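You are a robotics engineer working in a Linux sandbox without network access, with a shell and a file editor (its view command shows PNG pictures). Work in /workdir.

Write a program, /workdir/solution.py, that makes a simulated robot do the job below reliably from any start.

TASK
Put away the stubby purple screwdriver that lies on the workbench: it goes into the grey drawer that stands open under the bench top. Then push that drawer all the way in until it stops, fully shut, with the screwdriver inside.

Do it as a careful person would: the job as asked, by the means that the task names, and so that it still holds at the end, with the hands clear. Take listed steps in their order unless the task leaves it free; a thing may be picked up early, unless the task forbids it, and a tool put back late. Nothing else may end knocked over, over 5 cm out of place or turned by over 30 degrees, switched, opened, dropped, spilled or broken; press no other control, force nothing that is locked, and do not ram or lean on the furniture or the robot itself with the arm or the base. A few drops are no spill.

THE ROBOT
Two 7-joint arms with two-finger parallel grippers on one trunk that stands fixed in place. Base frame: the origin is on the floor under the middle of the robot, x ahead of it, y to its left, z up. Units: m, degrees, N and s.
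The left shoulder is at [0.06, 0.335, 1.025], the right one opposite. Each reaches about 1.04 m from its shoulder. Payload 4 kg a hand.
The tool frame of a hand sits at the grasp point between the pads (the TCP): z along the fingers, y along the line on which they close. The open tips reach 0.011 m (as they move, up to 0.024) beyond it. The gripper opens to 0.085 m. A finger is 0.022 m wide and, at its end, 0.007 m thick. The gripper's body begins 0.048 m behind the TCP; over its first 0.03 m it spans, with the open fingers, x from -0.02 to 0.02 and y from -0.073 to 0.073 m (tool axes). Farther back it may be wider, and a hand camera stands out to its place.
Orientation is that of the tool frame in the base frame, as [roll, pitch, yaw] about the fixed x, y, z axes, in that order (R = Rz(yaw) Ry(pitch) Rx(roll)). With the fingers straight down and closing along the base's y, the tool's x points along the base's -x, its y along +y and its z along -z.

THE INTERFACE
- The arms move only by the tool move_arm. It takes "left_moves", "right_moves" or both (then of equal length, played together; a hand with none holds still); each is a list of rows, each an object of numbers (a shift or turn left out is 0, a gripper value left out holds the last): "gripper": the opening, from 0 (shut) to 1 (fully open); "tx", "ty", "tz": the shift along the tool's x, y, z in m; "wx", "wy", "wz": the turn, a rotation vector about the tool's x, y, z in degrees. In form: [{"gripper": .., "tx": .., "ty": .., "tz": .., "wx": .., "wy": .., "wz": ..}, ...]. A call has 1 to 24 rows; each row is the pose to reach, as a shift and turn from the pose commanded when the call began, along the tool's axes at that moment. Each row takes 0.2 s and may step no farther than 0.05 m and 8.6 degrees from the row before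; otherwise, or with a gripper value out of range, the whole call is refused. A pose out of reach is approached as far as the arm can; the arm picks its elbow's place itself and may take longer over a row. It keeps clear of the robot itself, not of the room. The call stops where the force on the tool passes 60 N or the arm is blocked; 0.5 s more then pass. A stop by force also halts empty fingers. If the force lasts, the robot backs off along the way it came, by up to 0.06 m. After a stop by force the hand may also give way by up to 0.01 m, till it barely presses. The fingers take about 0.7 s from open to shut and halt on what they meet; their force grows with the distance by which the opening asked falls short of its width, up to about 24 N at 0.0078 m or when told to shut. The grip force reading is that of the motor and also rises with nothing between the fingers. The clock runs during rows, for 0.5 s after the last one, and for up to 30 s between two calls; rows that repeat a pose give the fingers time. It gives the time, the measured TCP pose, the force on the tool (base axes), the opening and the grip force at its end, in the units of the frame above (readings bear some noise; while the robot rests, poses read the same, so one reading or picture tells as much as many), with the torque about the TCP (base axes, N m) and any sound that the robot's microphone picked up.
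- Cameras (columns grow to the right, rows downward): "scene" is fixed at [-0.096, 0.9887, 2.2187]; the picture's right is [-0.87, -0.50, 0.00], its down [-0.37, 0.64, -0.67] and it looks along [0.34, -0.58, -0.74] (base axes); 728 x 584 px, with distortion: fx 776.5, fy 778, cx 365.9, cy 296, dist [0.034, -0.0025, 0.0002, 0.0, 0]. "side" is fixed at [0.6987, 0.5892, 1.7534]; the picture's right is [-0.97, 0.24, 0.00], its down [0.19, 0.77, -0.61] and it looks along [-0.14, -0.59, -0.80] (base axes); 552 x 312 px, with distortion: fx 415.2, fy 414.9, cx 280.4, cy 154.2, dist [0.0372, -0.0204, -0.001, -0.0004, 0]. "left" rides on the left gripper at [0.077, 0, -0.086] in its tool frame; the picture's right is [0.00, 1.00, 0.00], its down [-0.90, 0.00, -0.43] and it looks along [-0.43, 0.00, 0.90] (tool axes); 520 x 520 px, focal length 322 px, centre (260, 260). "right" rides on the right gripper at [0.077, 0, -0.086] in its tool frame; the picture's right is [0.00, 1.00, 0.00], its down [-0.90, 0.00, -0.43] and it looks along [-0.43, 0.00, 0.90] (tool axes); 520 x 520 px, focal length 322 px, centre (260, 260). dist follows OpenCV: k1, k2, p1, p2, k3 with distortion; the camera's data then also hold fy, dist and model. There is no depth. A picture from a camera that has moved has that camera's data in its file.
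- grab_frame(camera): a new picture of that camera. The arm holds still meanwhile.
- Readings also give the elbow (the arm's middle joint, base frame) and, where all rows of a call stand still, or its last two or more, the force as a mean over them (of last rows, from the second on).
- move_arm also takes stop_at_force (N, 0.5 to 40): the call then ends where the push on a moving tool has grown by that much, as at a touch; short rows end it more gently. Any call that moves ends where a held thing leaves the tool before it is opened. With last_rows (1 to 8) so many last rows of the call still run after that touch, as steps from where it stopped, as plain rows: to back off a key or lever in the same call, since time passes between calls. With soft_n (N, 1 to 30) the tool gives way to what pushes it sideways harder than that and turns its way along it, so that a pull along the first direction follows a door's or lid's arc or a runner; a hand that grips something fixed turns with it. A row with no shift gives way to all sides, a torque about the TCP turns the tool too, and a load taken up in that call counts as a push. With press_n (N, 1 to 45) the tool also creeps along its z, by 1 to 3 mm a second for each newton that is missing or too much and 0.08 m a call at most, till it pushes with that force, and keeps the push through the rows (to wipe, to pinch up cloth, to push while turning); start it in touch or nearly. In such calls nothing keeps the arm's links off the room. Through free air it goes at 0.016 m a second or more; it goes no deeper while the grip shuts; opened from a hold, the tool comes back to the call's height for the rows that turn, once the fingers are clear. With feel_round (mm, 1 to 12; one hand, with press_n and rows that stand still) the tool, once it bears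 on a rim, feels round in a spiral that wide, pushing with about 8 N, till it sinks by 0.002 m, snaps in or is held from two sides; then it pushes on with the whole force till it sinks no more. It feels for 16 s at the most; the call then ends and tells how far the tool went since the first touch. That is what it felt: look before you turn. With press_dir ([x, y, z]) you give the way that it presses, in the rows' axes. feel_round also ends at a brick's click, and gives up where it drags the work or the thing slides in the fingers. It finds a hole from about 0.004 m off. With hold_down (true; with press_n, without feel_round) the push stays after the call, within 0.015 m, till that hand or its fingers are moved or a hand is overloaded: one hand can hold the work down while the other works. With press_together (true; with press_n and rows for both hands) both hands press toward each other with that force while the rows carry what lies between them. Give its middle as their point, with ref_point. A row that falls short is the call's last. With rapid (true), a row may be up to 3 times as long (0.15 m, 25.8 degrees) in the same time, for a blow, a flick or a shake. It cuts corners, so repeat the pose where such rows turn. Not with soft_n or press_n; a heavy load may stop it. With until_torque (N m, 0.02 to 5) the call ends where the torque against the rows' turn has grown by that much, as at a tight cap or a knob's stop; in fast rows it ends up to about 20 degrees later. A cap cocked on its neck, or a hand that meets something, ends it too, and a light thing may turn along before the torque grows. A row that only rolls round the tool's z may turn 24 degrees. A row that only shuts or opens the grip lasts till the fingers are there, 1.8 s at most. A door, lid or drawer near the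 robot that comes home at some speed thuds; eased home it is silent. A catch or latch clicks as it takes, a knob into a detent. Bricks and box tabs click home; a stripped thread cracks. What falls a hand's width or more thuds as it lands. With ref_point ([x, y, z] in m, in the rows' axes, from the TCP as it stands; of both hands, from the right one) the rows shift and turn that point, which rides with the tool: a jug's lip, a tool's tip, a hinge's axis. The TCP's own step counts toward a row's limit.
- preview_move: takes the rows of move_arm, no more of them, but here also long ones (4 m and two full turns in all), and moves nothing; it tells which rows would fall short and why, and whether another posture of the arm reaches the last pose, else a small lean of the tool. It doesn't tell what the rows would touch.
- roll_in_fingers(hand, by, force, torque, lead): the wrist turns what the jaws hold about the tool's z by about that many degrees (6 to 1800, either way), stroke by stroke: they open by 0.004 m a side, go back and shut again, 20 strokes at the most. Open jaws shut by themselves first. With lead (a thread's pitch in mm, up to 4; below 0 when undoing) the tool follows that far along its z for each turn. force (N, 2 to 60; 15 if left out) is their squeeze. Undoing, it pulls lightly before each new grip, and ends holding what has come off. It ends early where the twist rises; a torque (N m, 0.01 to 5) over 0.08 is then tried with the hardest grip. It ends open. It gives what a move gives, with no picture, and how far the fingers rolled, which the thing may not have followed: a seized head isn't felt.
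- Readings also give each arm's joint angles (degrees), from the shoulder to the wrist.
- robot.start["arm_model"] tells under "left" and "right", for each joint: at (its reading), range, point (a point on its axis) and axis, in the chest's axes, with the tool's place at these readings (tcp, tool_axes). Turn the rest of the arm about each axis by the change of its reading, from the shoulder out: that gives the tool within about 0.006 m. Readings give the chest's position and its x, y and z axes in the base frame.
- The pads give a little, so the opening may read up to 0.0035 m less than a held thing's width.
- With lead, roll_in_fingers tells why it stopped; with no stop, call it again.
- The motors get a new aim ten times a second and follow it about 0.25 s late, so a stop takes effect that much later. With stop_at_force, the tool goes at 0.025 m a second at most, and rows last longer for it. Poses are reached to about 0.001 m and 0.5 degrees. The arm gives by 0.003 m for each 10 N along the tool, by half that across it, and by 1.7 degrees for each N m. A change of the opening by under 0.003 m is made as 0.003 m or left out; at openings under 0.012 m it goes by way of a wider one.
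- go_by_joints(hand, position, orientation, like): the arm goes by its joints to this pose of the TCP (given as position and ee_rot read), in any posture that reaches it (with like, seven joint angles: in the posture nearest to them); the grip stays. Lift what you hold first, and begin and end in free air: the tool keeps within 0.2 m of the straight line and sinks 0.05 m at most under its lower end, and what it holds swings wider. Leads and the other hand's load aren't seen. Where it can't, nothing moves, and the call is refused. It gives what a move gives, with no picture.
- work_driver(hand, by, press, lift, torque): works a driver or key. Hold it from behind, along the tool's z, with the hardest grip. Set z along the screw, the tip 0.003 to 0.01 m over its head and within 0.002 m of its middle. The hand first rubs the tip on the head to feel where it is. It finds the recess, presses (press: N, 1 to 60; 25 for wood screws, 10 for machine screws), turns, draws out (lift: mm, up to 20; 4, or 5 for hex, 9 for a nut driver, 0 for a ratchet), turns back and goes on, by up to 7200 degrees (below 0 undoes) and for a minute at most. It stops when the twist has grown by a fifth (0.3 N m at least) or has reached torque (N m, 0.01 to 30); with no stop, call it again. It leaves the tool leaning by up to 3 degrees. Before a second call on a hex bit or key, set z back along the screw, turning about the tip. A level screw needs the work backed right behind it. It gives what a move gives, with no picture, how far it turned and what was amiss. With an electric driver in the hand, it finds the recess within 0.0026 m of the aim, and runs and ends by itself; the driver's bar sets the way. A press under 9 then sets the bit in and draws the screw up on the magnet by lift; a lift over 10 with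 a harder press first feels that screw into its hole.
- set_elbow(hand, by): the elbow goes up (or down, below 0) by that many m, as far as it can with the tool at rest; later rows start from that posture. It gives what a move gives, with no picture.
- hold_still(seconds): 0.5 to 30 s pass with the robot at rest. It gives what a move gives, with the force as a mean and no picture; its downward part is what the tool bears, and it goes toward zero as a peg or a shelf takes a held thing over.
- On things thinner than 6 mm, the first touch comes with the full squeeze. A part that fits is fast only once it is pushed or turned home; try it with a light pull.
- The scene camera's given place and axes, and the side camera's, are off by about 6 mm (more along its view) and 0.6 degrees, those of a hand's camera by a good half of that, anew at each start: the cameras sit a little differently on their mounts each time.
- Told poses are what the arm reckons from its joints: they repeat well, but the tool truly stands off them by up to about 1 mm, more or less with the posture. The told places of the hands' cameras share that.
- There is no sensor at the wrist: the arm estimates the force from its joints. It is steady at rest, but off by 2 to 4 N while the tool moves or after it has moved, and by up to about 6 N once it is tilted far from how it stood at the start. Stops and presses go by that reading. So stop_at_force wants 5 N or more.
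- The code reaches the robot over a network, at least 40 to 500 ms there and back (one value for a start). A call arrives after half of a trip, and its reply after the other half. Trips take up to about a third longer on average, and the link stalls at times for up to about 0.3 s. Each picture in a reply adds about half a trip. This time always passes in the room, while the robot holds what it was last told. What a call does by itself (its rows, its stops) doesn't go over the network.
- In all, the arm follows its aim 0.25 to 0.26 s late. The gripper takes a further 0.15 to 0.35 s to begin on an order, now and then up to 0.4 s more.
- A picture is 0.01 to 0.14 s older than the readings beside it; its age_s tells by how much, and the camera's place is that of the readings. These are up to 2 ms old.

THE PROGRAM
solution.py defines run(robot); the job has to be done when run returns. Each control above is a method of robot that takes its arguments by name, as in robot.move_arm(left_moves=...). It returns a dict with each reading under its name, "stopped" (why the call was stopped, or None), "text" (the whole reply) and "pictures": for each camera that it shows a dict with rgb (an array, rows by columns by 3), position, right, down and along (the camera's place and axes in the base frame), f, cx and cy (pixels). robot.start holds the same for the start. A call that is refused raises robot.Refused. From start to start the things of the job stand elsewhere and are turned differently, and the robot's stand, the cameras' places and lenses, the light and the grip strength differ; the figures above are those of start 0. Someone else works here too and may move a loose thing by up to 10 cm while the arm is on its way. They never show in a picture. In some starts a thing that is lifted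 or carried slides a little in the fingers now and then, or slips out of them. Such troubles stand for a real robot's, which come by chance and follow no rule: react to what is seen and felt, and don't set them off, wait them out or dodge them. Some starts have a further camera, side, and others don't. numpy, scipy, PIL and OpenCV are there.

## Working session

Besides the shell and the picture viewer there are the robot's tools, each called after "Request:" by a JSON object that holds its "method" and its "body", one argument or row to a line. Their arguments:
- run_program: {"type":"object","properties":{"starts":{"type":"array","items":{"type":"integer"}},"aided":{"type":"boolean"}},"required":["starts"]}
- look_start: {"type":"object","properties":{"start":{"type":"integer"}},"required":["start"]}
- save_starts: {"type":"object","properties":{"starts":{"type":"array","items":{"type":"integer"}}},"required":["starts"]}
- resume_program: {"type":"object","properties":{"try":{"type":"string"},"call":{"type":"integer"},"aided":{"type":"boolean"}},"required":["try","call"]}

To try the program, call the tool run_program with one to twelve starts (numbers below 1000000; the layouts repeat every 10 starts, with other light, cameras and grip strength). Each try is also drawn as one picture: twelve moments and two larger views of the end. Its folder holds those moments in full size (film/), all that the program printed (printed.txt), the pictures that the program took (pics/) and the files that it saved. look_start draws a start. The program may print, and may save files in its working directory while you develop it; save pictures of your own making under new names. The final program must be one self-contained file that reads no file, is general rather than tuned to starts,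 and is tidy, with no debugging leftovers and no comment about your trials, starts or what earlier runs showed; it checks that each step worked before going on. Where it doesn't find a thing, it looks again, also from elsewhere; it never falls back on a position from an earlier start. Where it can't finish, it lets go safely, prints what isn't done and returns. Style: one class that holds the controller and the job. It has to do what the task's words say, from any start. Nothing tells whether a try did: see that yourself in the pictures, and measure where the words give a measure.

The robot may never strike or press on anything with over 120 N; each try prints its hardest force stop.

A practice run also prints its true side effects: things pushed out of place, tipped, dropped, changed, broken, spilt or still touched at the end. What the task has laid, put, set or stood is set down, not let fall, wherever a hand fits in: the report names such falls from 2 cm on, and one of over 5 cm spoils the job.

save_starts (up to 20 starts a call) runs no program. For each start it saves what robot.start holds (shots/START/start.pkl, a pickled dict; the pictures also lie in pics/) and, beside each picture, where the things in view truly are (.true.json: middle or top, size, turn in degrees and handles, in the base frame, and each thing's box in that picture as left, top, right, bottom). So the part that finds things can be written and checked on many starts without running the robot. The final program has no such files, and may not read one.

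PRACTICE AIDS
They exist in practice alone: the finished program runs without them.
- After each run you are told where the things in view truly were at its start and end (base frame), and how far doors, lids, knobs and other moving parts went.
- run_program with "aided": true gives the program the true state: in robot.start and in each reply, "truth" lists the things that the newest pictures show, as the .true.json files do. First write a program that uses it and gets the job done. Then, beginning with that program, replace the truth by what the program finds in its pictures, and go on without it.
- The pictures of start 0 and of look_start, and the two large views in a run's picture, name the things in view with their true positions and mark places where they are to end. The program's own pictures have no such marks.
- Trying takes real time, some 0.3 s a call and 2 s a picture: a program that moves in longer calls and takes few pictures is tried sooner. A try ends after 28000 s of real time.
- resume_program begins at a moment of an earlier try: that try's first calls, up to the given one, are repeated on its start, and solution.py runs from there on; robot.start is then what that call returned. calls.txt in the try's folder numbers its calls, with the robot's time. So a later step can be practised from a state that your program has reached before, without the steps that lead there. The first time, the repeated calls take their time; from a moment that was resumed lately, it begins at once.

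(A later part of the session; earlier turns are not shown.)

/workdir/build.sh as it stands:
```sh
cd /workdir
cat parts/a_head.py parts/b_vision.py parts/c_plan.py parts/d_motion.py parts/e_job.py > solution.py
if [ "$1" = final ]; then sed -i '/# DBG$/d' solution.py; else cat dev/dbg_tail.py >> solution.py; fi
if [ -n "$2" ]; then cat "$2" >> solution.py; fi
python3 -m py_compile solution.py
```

```bash
cd /workdir && sh build.sh final && cp solution.py final_v4.py && awk 'length>120{print FNR": "length}' solution.py; grep -n -i -E "DBG|harness|builtins|open\(" solution.py; sed -n '/def holds/,/def finger_depth/p' solution.py; md5sum solution.py
```

```text
    def holds(self, hand):
        return 0.003 < self.opening(hand) < 0.028

    def hover_over(self, seen):
        """Bring the open fingers just over the handle, following it if it has been moved."""
        for _ in range(6):
            grasp = self.plan_grasp(seen)
            hand = grasp["hand"]
            self.use(hand)
            positions, rotations = self.approach_path(seen, grasp)
            if not self.get_ready(hand, positions, rotations):
                self.failed_grasps.append((hand, rotations[0]))
                continue
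            self.grip(hand, grasp["opening"])
            for _ in range(4):
                planned, seen = seen, self.look_again(hand, seen)
                moved = np.linalg.norm(seen["position"] - planned["position"])
                positions, rotations = self.approach_path(seen, grasp)
                if self.is_at(hand, positions[1], rotations[1], 0.008):
                    return seen, grasp
                if moved > 0.04 or abs(seen["yaw"] - planned["yaw"]) > 15 or \
                        not self.in_reach(hand, positions[1:], rotations[1:]):
                    break
                self.move(hand, positions[1], rotations[1], 0.08)
        raise RuntimeError("the hand could not be brought over the screwdriver")

    def close_on(self, seen, grasp):
        """Centre the fingers, which stand on the bench, on the handle and close them."""
        hand = grasp["hand"]
        positions, rotations = self.approach_path(seen, grasp)
        if not self.is_at(hand, positions[2], rotations[2], 0.02, 10.0):
            raise RuntimeError("the handle does not lie between the fingers")
        self.move(hand, [np.r_[self.pose(hand)[0][:2], positions[2, 2]], positions[2]], rotations[1:], 0.015)
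        self.grip(hand, 0.0)
        if not 1.5 * self.HANDLE_RADIUS < self.opening(hand) < 2.5 * self.HANDLE_RADIUS:
            raise RuntimeError("the fingers did not close squarely on the handle")

    def take(self, seen, grasp):
        """Feel for the bench top on both sides of the handle, look once more, and close on it.

        The felt height is kept only if that works, as the hand may have come down on something else.
        """
        hand, expected_height = grasp["hand"], self.bench[2]
        positions, rotations = self.approach_path(seen, grasp)
        try:
            self.move(hand, positions[1], rotations[1], 0.03)
            if not self.touch_down(hand, positions[2, 2] - 0.04):
                raise RuntimeError("the fingers did not find the bench top")
            self.bench[2] = self.lowest_point(hand)
            self.close_on(self.look_again(hand, seen), grasp)
        except RuntimeError:
            self.crowded |= bool(self.lowest_point(hand) > expected_height + 0.008)
            self.bench[2] = min(self.bench[2], expected_height)
            self.failed_grasps.append((hand, rotations[2]))
            raise
        self.bench = self.fit_drawer(self.drawer_views, self.bench, height_known=True)[0]

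    def carry(self, hand, positions, rotations, speed):
        reason = self.follow(hand, positions, rotations, speed)
        if not self.holds(hand):
            raise RuntimeError("the screwdriver slipped out of the fingers")
        if reason:
            raise RuntimeError(f"the {hand} hand was stopped: {reason}")

    def carry_over(self, grasp):
        """Set the screwdriver down in the drawer, or on the way there if this grasp does not reach so far.

        If the way turns out to be blocked, it goes back to where it lay.
        """
        hand = grasp["hand"]
        start, attitude = self.pose(hand)
        paths = [path for _, *path in self.plan_carry(grasp, start, attitude, count=6)]
        for positions, rotations in paths + self.nearer_paths(start, attitude):
            if self.in_reach(hand, positions, rotations):
                break
        else:
            self.failed_grasps.append((hand, attitude))
            raise RuntimeError("the arm finds no way on from this grasp")
        try:
            self.carry(hand, positions[:1], rotations[:1], 0.05)
            self.carry(hand, positions[1:-1], rotations[1:-1], 0.08)
            if not self.touch_down(hand, positions[-1, 2] - 0.02):
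                raise RuntimeError("there was nothing to set the screwdriver on")
        except RuntimeError:
            if self.holds(hand):
                self.retrace(hand, positions, rotations, 0.08)
                self.touch_down(hand, start[2] - 0.01)
            raise

    def let_go(self):
        """Open the working hand and take it up."""
        if self.hand is not None:
            self.grip(self.hand, max(self.OPENING, self.opening(self.hand) + 0.012))
            self.rise_clear(self.hand)

    def stow(self):
        """Repeat finding, taking and setting down until the screwdriver is seen lying in the drawer."""
        seen = self.find_screwdriver(self.drawer_views)
        for _ in range(12):
            if seen["place"] == "drawer":
                break
            try:
                seen, grasp = self.hover_over(seen)
                self.take(seen, grasp)
                if grasp["skew"] <= self.MOST_SKEW:
                    self.carry_over(grasp)
            except RuntimeError as trouble:
                print(f"Trying again: {trouble}.")
            self.let_go()
            seen = self.find_screwdriver([self.look(self.hand)])
        if seen["place"] != "drawer":
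            raise RuntimeError("the screwdriver could not be put into the drawer")

    # ------------------------------------------------------------------ the job: the drawer

    def finger_depth(self, hand):
1303cf93a46676cda09b238f5240c74a  solution.py
```

Request:
{"method": "run_program", "body": {
  "starts": [200310,311421,422532,533643,644754,755865,866976,977087,888198,799209,610301,521412]
}}

```text
start 200310: the program ran to its end; ended at 102 s after 50 calls; force stops 0; side effects: none; picture: runs/016_start200310/film.png
truly, at the start (base frame, m): purple stubby screwdriver middle [0.867, -0.052, 0.871], turned 79.0 degrees; left workbench drawer inside top [0.754, 0.005, 0.707], turned -90.0 degrees; left workbench drawer middle [0.641, 0.005, 0.735], slid to 0.27 (shut 0.0, open 0.565)
truly, at the end (base frame, m): purple stubby screwdriver middle [0.822, 0.023, 0.718], turned 90.0 degrees; left workbench drawer middle [0.911, 0.005, 0.735], slid to -0.0 (shut 0.0, open 0.565)
truly, parts that move: left workbench drawer slides from 0 (shut) to 565 (open) mm: 270 at the start, -0 to 270 on the way, -0 at the end; relay tester key slides from 0 (shut) to 2 (open) mm: -0 at the start, -0 to -0 on the way, -0 at the end; fuse tester key slides from 0 (shut) to 2 (open) mm: -0 at the start, -0 to -0 on the way, -0 at the end
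Done: the screwdriver is in the drawer and the drawer is shut.

start 311421: the program ran to its end; ended at 102 s after 47 calls; force stops 0; side effects: none; picture: runs/016_start311421/film.png
truly, at the start (base frame, m): purple stubby screwdriver middle [0.733, 0.382, 0.871], turned 147.0 degrees; left workbench drawer inside top [0.6, 0.254, 0.707], turned -45.0 degrees; left workbench drawer middle [0.52, 0.175, 0.735], slid to 0.27 (shut 0.0, open 0.565); new air filter middle [0.636, 0.594, 0.89], turned -45.0 degrees; new blue fifteen amp fuse middle [0.749, 0.453, 0.875], turned -45.0 degrees; fifteen amp spare fuse holder middle [0.749, 0.453, 0.866], turned -45.0 degrees; new green thirty amp fuse middle [0.799, 0.502, 0.875], turned -45.0 degrees
truly, at the end (base frame, m): purple stubby screwdriver middle [0.728, 0.228, 0.718], turned 135.0 degrees; left workbench drawer middle [0.711, 0.366, 0.735], slid to -0.0 (shut 0.0, open 0.565)
truly, parts that move: left workbench drawer slides from 0 (shut) to 565 (open) mm: 270 at the start, -0 to 270 on the way, -0 at the end; fuse tester key slides from 0 (shut) to 2 (open) mm: -0 at the start, -0 to -0 on the way, -0 at the end; relay tester key slides from 0 (shut) to 2 (open) mm: -0 at the start, -0 to -0 on the way, -0 at the end; right air box clip turns from 0 (shut) to 70 (open) degrees: -0 at the start, -0 to -0 on the way, -0 at the end; test pen key slides from 0 (shut) to 2 (open) mm: -0 at the start, -0 to -0 on the way, -0 at the end; middle workbench drawer slides from 0 (shut) to 565 (open) mm: 0 at the start, 0 to 0 on the way, 0 at the end
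Done: the screwdriver is in the drawer and the drawer is shut.

start 422532: the program ran to its end; ended at 111 s after 52 calls; force stops 0; side effects: none; picture: runs/016_start422532/film.png
truly, at the start (base frame, m): purple stubby screwdriver middle [0.907, 0.016, 0.871], turned -9.0 degrees; left workbench drawer inside top [0.754, 0.005, 0.707], turned -90.0 degrees; left workbench drawer middle [0.641, 0.005, 0.735], slid to 0.27 (shut 0.0, open 0.565)
truly, at the end (base frame, m): purple stubby screwdriver middle [0.819, -0.007, 0.718], turned -90.0 degrees; left workbench drawer middle [0.911, 0.005, 0.735], slid to -0.0 (shut 0.0, open 0.565)
truly, parts that move: left workbench drawer slides from 0 (shut) to 565 (open) mm: 270 at the start, -0 to 270 on the way, -0 at the end; fuse tester key slides from 0 (shut) to 2 (open) mm: -0 at the start, -0 to -0 on the way, -0 at the end; relay tester key slides from 0 (shut) to 2 (open) mm: -0 at the start, -0 to -0 on the way, -0 at the end; right air box clip turns from 0 (shut) to 70 (open) degrees: -0 at the start, -0 to -0 on the way, -0 at the end; middle workbench drawer slides from 0 (shut) to 565 (open) mm: 0 at the start, 0 to 0 on the way, 0 at the end
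Done: the screwdriver is in the drawer and the drawer is shut.

start 533643: the program ran to its end; ended at 95 s after 48 calls; force stops 0; side effects: none; picture: runs/016_start533643/film.png
truly, at the start (base frame, m): purple stubby screwdriver middle [0.72, 0.06, 0.871], turned -46.0 degrees; left workbench drawer middle [0.52, 0.175, 0.735], slid to 0.27 (shut 0.0, open 0.565)
truly, at the end (base frame, m): purple stubby screwdriver middle [0.746, 0.206, 0.718], turned -45.0 degrees; left workbench drawer middle [0.711, 0.366, 0.735], slid to -0.0 (shut 0.0, open 0.565)
truly, parts that move: left workbench drawer slides from 0 (shut) to 565 (open) mm: 270 at the start, -0 to 270 on the way, -0 at the end; middle workbench drawer slides from 0 (shut) to 565 (open) mm: 0 at the start, 0 to 0 on the way, 0 at the end
Done: the screwdriver is in the drawer and the drawer is shut.

start 644754: the program ran to its end; ended at 100 s after 47 calls; force stops 0; side effects: none; picture: runs/016_start644754/film.png
truly, at the start (base frame, m): purple stubby screwdriver middle [0.642, -0.107, 0.871], turned 5.0 degrees; left workbench drawer middle [0.528, -0.167, 0.735], slid to 0.27 (shut 0.0, open 0.565)
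truly, at the end (base frame, m): purple stubby screwdriver middle [0.707, -0.246, 0.718], turned 45.0 degrees; left workbench drawer middle [0.719, -0.358, 0.735], slid to -0.0 (shut 0.0, open 0.565)
truly, parts that move: left workbench drawer slides from 0 (shut) to 565 (open) mm: 270 at the start, -0 to 270 on the way, -0 at the end; fuse tester key slides from 0 (shut) to 2 (open) mm: -0 at the start, -0 to -0 on the way, -0 at the end
Done: the screwdriver is in the drawer and the drawer is shut.

start 755865: the program ran to its end; ended at 108 s after 47 calls; force stops 0; side effects: none; picture: runs/016_start755865/film.png
truly, at the start (base frame, m): purple stubby screwdriver middle [0.454, -0.377, 0.871], turned 14.0 degrees; left workbench drawer middle [0.528, -0.238, 0.735], slid to 0.27 (shut 0.0, open 0.565); relay tester key middle [0.649, -0.635, 0.89], slid to -0.0 (shut 0.0, open 0.002); test pen key middle [0.552, -0.7, 0.88], slid to -0.0 (shut 0.0, open 0.002); fuse tester key middle [0.734, -0.55, 0.89], slid to -0.0 (shut 0.0, open 0.002); brake fluid test pen middle [0.508, -0.743, 0.87], turned -135.0 degrees; relay tester middle [0.672, -0.658, 0.879], turned -135.0 degrees; fuse tester middle [0.757, -0.573, 0.879], turned -135.0 degrees; new blue fifteen amp fuse middle [0.806, -0.467, 0.875], turned -135.0 degrees; fifteen amp spare fuse holder middle [0.806, -0.467, 0.866], turned -135.0 degrees
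truly, at the end (base frame, m): purple stubby screwdriver middle [0.665, -0.358, 0.718], turned 45.0 degrees; left workbench drawer middle [0.719, -0.429, 0.735], slid to -0.0 (shut 0.0, open 0.565)
truly, parts that move: left workbench drawer slides from 0 (shut) to 565 (open) mm: 270 at the start, -0 to 270 on the way, -0 at the end; relay tester key slides from 0 (shut) to 2 (open) mm: -0 at the start, -0 to -0 on the way, -0 at the end; test pen key slides from 0 (shut) to 2 (open) mm: -0 at the start, -0 to -0 on the way, -0 at the end; fuse tester key slides from 0 (shut) to 2 (open) mm: -0 at the start, -0 to -0 on the way, -0 at the end
Done: the screwdriver is in the drawer and the drawer is shut.

start 866976: the program ran to its end; ended at 113 s after 46 calls; force stops 0; side effects: none; picture: runs/016_start866976/film.png
truly, at the start (base frame, m): purple stubby screwdriver middle [0.675, -0.069, 0.871], turned 52.0 degrees; left workbench drawer inside top [0.608, -0.247, 0.707], turned -135.0 degrees; left workbench drawer middle [0.528, -0.167, 0.735], slid to 0.27 (shut 0.0, open 0.565)
truly, at the end (base frame, m): purple stubby screwdriver middle [0.754, -0.199, 0.718], turned 45.0 degrees; left workbench drawer middle [0.719, -0.358, 0.735], slid to -0.0 (shut 0.0, open 0.565)
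truly, parts that move: left workbench drawer slides from 0 (shut) to 565 (open) mm: 270 at the start, -0 to 270 on the way, -0 at the end; fuse tester key slides from 0 (shut) to 2 (open) mm: -0 at the start, -0 to -0 on the way, -0 at the end
Done: the screwdriver is in the drawer and the drawer is shut.

start 977087: the program ran to its end; ended at 104 s after 47 calls; force stops 0; side effects: none; picture: runs/016_start977087/film.png
truly, at the start (base frame, m): purple stubby screwdriver middle [0.408, -0.384, 0.871], turned -87.0 degrees; left workbench drawer middle [0.528, -0.167, 0.735], slid to 0.27 (shut 0.0, open 0.565); test pen key middle [0.552, -0.629, 0.88], slid to -0.0 (shut 0.0, open 0.002); brake fluid test pen middle [0.508, -0.672, 0.87], turned -135.0 degrees; relay tester key middle [0.649, -0.564, 0.89], slid to -0.0 (shut 0.0, open 0.002); relay tester middle [0.672, -0.587, 0.879], turned -135.0 degrees; fuse tester key middle [0.734, -0.479, 0.89], slid to -0.0 (shut 0.0, open 0.002); brass hose union middle [0.531, -0.755, 0.872], turned -135.0 degrees; breather valve middle [0.616, -0.728, 0.872], turned -135.0 degrees; fuse tester middle [0.757, -0.502, 0.879], turned -135.0 degrees
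truly, at the end (base frame, m): purple stubby screwdriver middle [0.645, -0.309, 0.718], turned -135.0 degrees; left workbench drawer middle [0.719, -0.358, 0.735], slid to -0.0 (shut 0.0, open 0.565)
truly, parts that move: left workbench drawer slides from 0 (shut) to 565 (open) mm: 270 at the start, -0 to 270 on the way, -0 at the end; test pen key slides from 0 (shut) to 2 (open) mm: -0 at the start, -0 to -0 on the way, -0 at the end; relay tester key slides from 0 (shut) to 2 (open) mm: -0 at the start, -0 to -0 on the way, -0 at the end; fuse tester key slides from 0 (shut) to 2 (open) mm: -0 at the start, -0 to -0 on the way, -0 at the end; middle workbench drawer slides from 0 (shut) to 565 (open) mm: 0 at the start, 0 to 0 on the way, 0 at the end
Done: the screwdriver is in the drawer and the drawer is shut.

start 888198: the program ran to its end; ended at 127 s after 55 calls; force stops 0; side effects: none; picture: runs/016_start888198/film.png
truly, at the start (base frame, m): purple stubby screwdriver middle [0.652, 0.099, 0.871], turned -145.0 degrees; left workbench drawer middle [0.541, 0.205, 0.735], slid to 0.27 (shut 0.0, open 0.565)
truly, at the end (base frame, m): purple stubby screwdriver middle [0.721, 0.187, 0.718], turned -90.0 degrees; left workbench drawer middle [0.811, 0.205, 0.735], slid to -0.0 (shut 0.0, open 0.565)
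truly, parts that move: left workbench drawer slides from 0 (shut) to 565 (open) mm: 270 at the start, -0 to 270 on the way, -0 at the end; fuse tester key slides from 0 (shut) to 2 (open) mm: -0 at the start, -0 to -0 on the way, -0 at the end; relay tester key slides from 0 (shut) to 2 (open) mm: -0 at the start, -0 to -0 on the way, -0 at the end; test pen key slides from 0 (shut) to 2 (open) mm: -0 at the start, -0 to -0 on the way, -0 at the end; middle workbench drawer slides from 0 (shut) to 565 (open) mm: 0 at the start, 0 to 0 on the way, 0 at the end
Done: the screwdriver is in the drawer and the drawer is shut.

start 799209: the program ran to its end; ended at 114 s after 46 calls; force stops 0; side effects: none; picture: runs/016_start799209/film.png
truly, at the start (base frame, m): purple stubby screwdriver middle [0.792, 0.2, 0.871], turned -72.0 degrees; left workbench drawer inside top [0.671, 0.325, 0.707], turned -45.0 degrees; left workbench drawer middle [0.591, 0.245, 0.735], slid to 0.27 (shut 0.0, open 0.565)
truly, at the end (base frame, m): purple stubby screwdriver middle [0.709, 0.341, 0.718], turned -90.0 degrees; left workbench drawer middle [0.782, 0.436, 0.735], slid to -0.0 (shut 0.0, open 0.565)
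truly, parts that move: left workbench drawer slides from 0 (shut) to 565 (open) mm: 270 at the start, -0 to 270 on the way, -0 at the end; fuse tester key slides from 0 (shut) to 2 (open) mm: -0 at the start, -0 to -0 on the way, -0 at the end; relay tester key slides from 0 (shut) to 2 (open) mm: -0 at the start, -0 to -0 on the way, -0 at the end; middle workbench drawer slides from 0 (shut) to 565 (open) mm: 0 at the start, 0 to 0 on the way, 0 at the end
Done: the screwdriver is in the drawer and the drawer is shut.

start 610301: the program ran to its end; ended at 127 s after 49 calls; force stops 0; side effects: none; picture: runs/016_start610301/film.png
truly, at the start (base frame, m): purple stubby screwdriver middle [0.733, 0.381, 0.871], turned 147.0 degrees; left workbench drawer inside top [0.6, 0.254, 0.707], turned -45.0 degrees; left workbench drawer middle [0.52, 0.174, 0.735], slid to 0.27 (shut 0.0, open 0.565); new air filter middle [0.636, 0.594, 0.89], turned -45.0 degrees; new blue fifteen amp fuse middle [0.75, 0.453, 0.875], turned -45.0 degrees; fifteen amp spare fuse holder middle [0.75, 0.453, 0.866], turned -45.0 degrees
truly, at the end (base frame, m): purple stubby screwdriver middle [0.658, 0.294, 0.718], turned -45.0 degrees; left workbench drawer middle [0.711, 0.365, 0.735], slid to -0.0 (shut 0.0, open 0.565)
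truly, parts that move: left workbench drawer slides from 0 (shut) to 565 (open) mm: 270 at the start, -0 to 270 on the way, -0 at the end; fuse tester key slides from 0 (shut) to 2 (open) mm: -0 at the start, -0 to -0 on the way, -0 at the end; relay tester key slides from 0 (shut) to 2 (open) mm: -0 at the start, -0 to -0 on the way, -0 at the end; right air box clip turns from 0 (shut) to 70 (open) degrees: -0 at the start, -0 to -0 on the way, -0 at the end; test pen key slides from 0 (shut) to 2 (open) mm: -0 at the start, -0 to -0 on the way, -0 at the end; middle workbench drawer slides from 0 (shut) to 565 (open) mm: 0 at the start, 0 to 0 on the way, 0 at the end
Done: the screwdriver is in the drawer and the drawer is shut.

start 521412: the program ran to its end; ended at 116 s after 50 calls; force stops 0; side effects: none; picture: runs/016_start521412/film.png
truly, at the start (base frame, m): purple stubby screwdriver middle [0.907, 0.016, 0.871], turned -9.0 degrees; left workbench drawer middle [0.641, 0.005, 0.735], slid to 0.27 (shut 0.0, open 0.565)
truly, at the end (base frame, m): purple stubby screwdriver middle [0.823, -0.009, 0.718], turned -90.0 degrees; left workbench drawer middle [0.911, 0.005, 0.735], slid to -0.0 (shut 0.0, open 0.565)
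truly, parts that move: left workbench drawer slides from 0 (shut) to 565 (open) mm: 270 at the start, -0 to 270 on the way, -0 at the end; fuse tester key slides from 0 (shut) to 2 (open) mm: -0 at the start, -0 to -0 on the way, -0 at the end; relay tester key slides from 0 (shut) to 2 (open) mm: -0 at the start, -0 to -0 on the way, -0 at the end; middle workbench drawer slides from 0 (shut) to 565 (open) mm: 0 at the start, 0 to 0 on the way, 0 at the end
Done: the screwdriver is in the drawer and the drawer is shut.
```

View /workdir/runs/016_start422532/film.png

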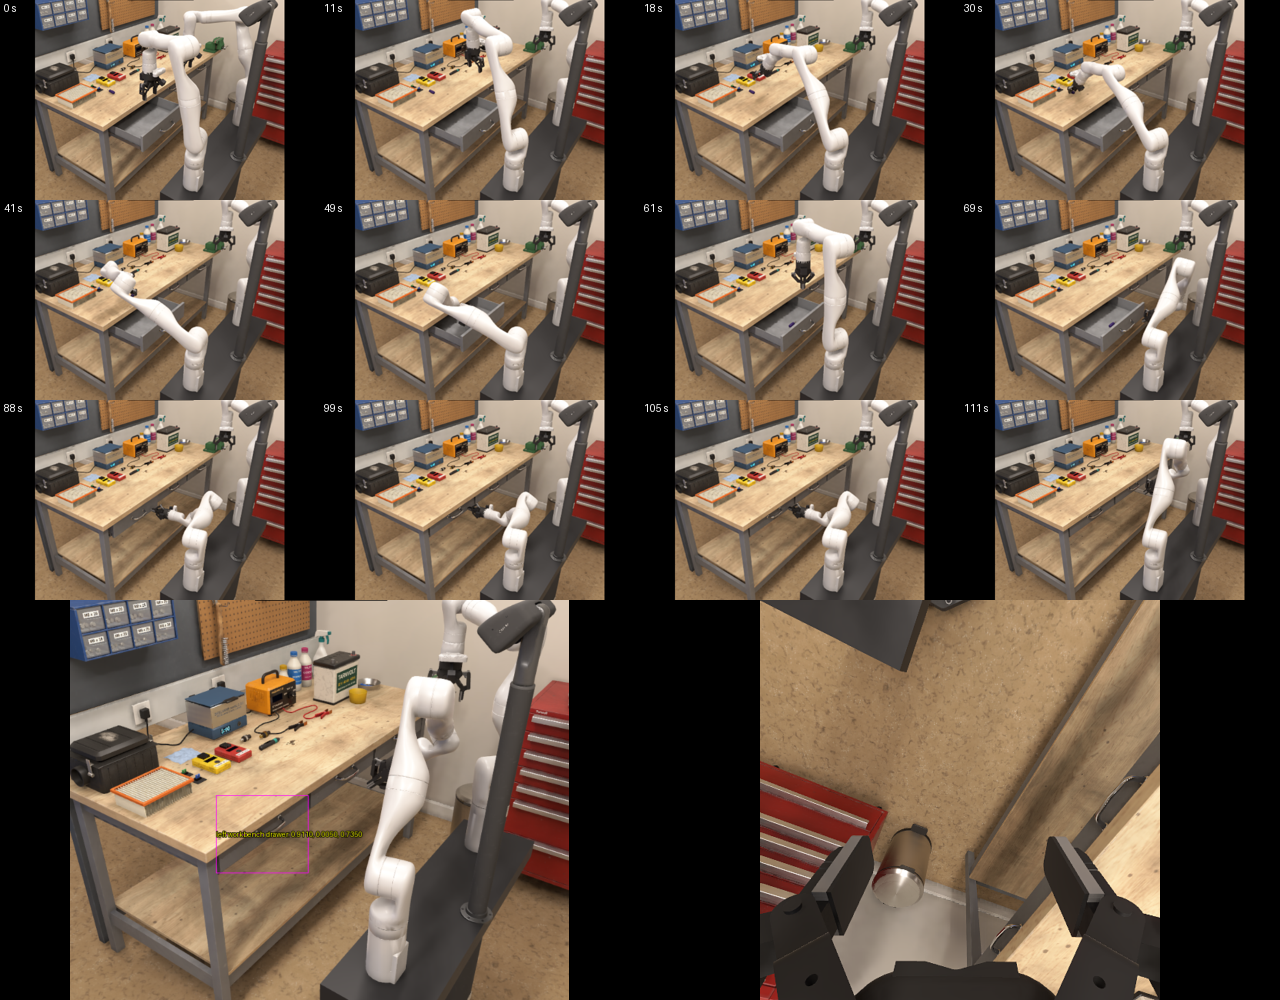

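```bash
cd /workdir && md5sum solution.py final_v4.py runs/016_start422532/solution.py; grep -n "^import\|^from\|^class\|^def" solution.py; cat runs/016_*/printed.txt | sort | uniq -c
```

```text
1303cf93a46676cda09b238f5240c74a  solution.py
1303cf93a46676cda09b238f5240c74a  final_v4.py
1303cf93a46676cda09b238f5240c74a  runs/016_start422532/solution.py
2:import itertools
4:import cv2
5:import numpy as np
6:from scipy.spatial.transform import Rotation, Slerp
9:class StowScrewdriver:
1099:def run(robot):
     12 Done: the screwdriver is in the drawer and the drawer is shut.
```

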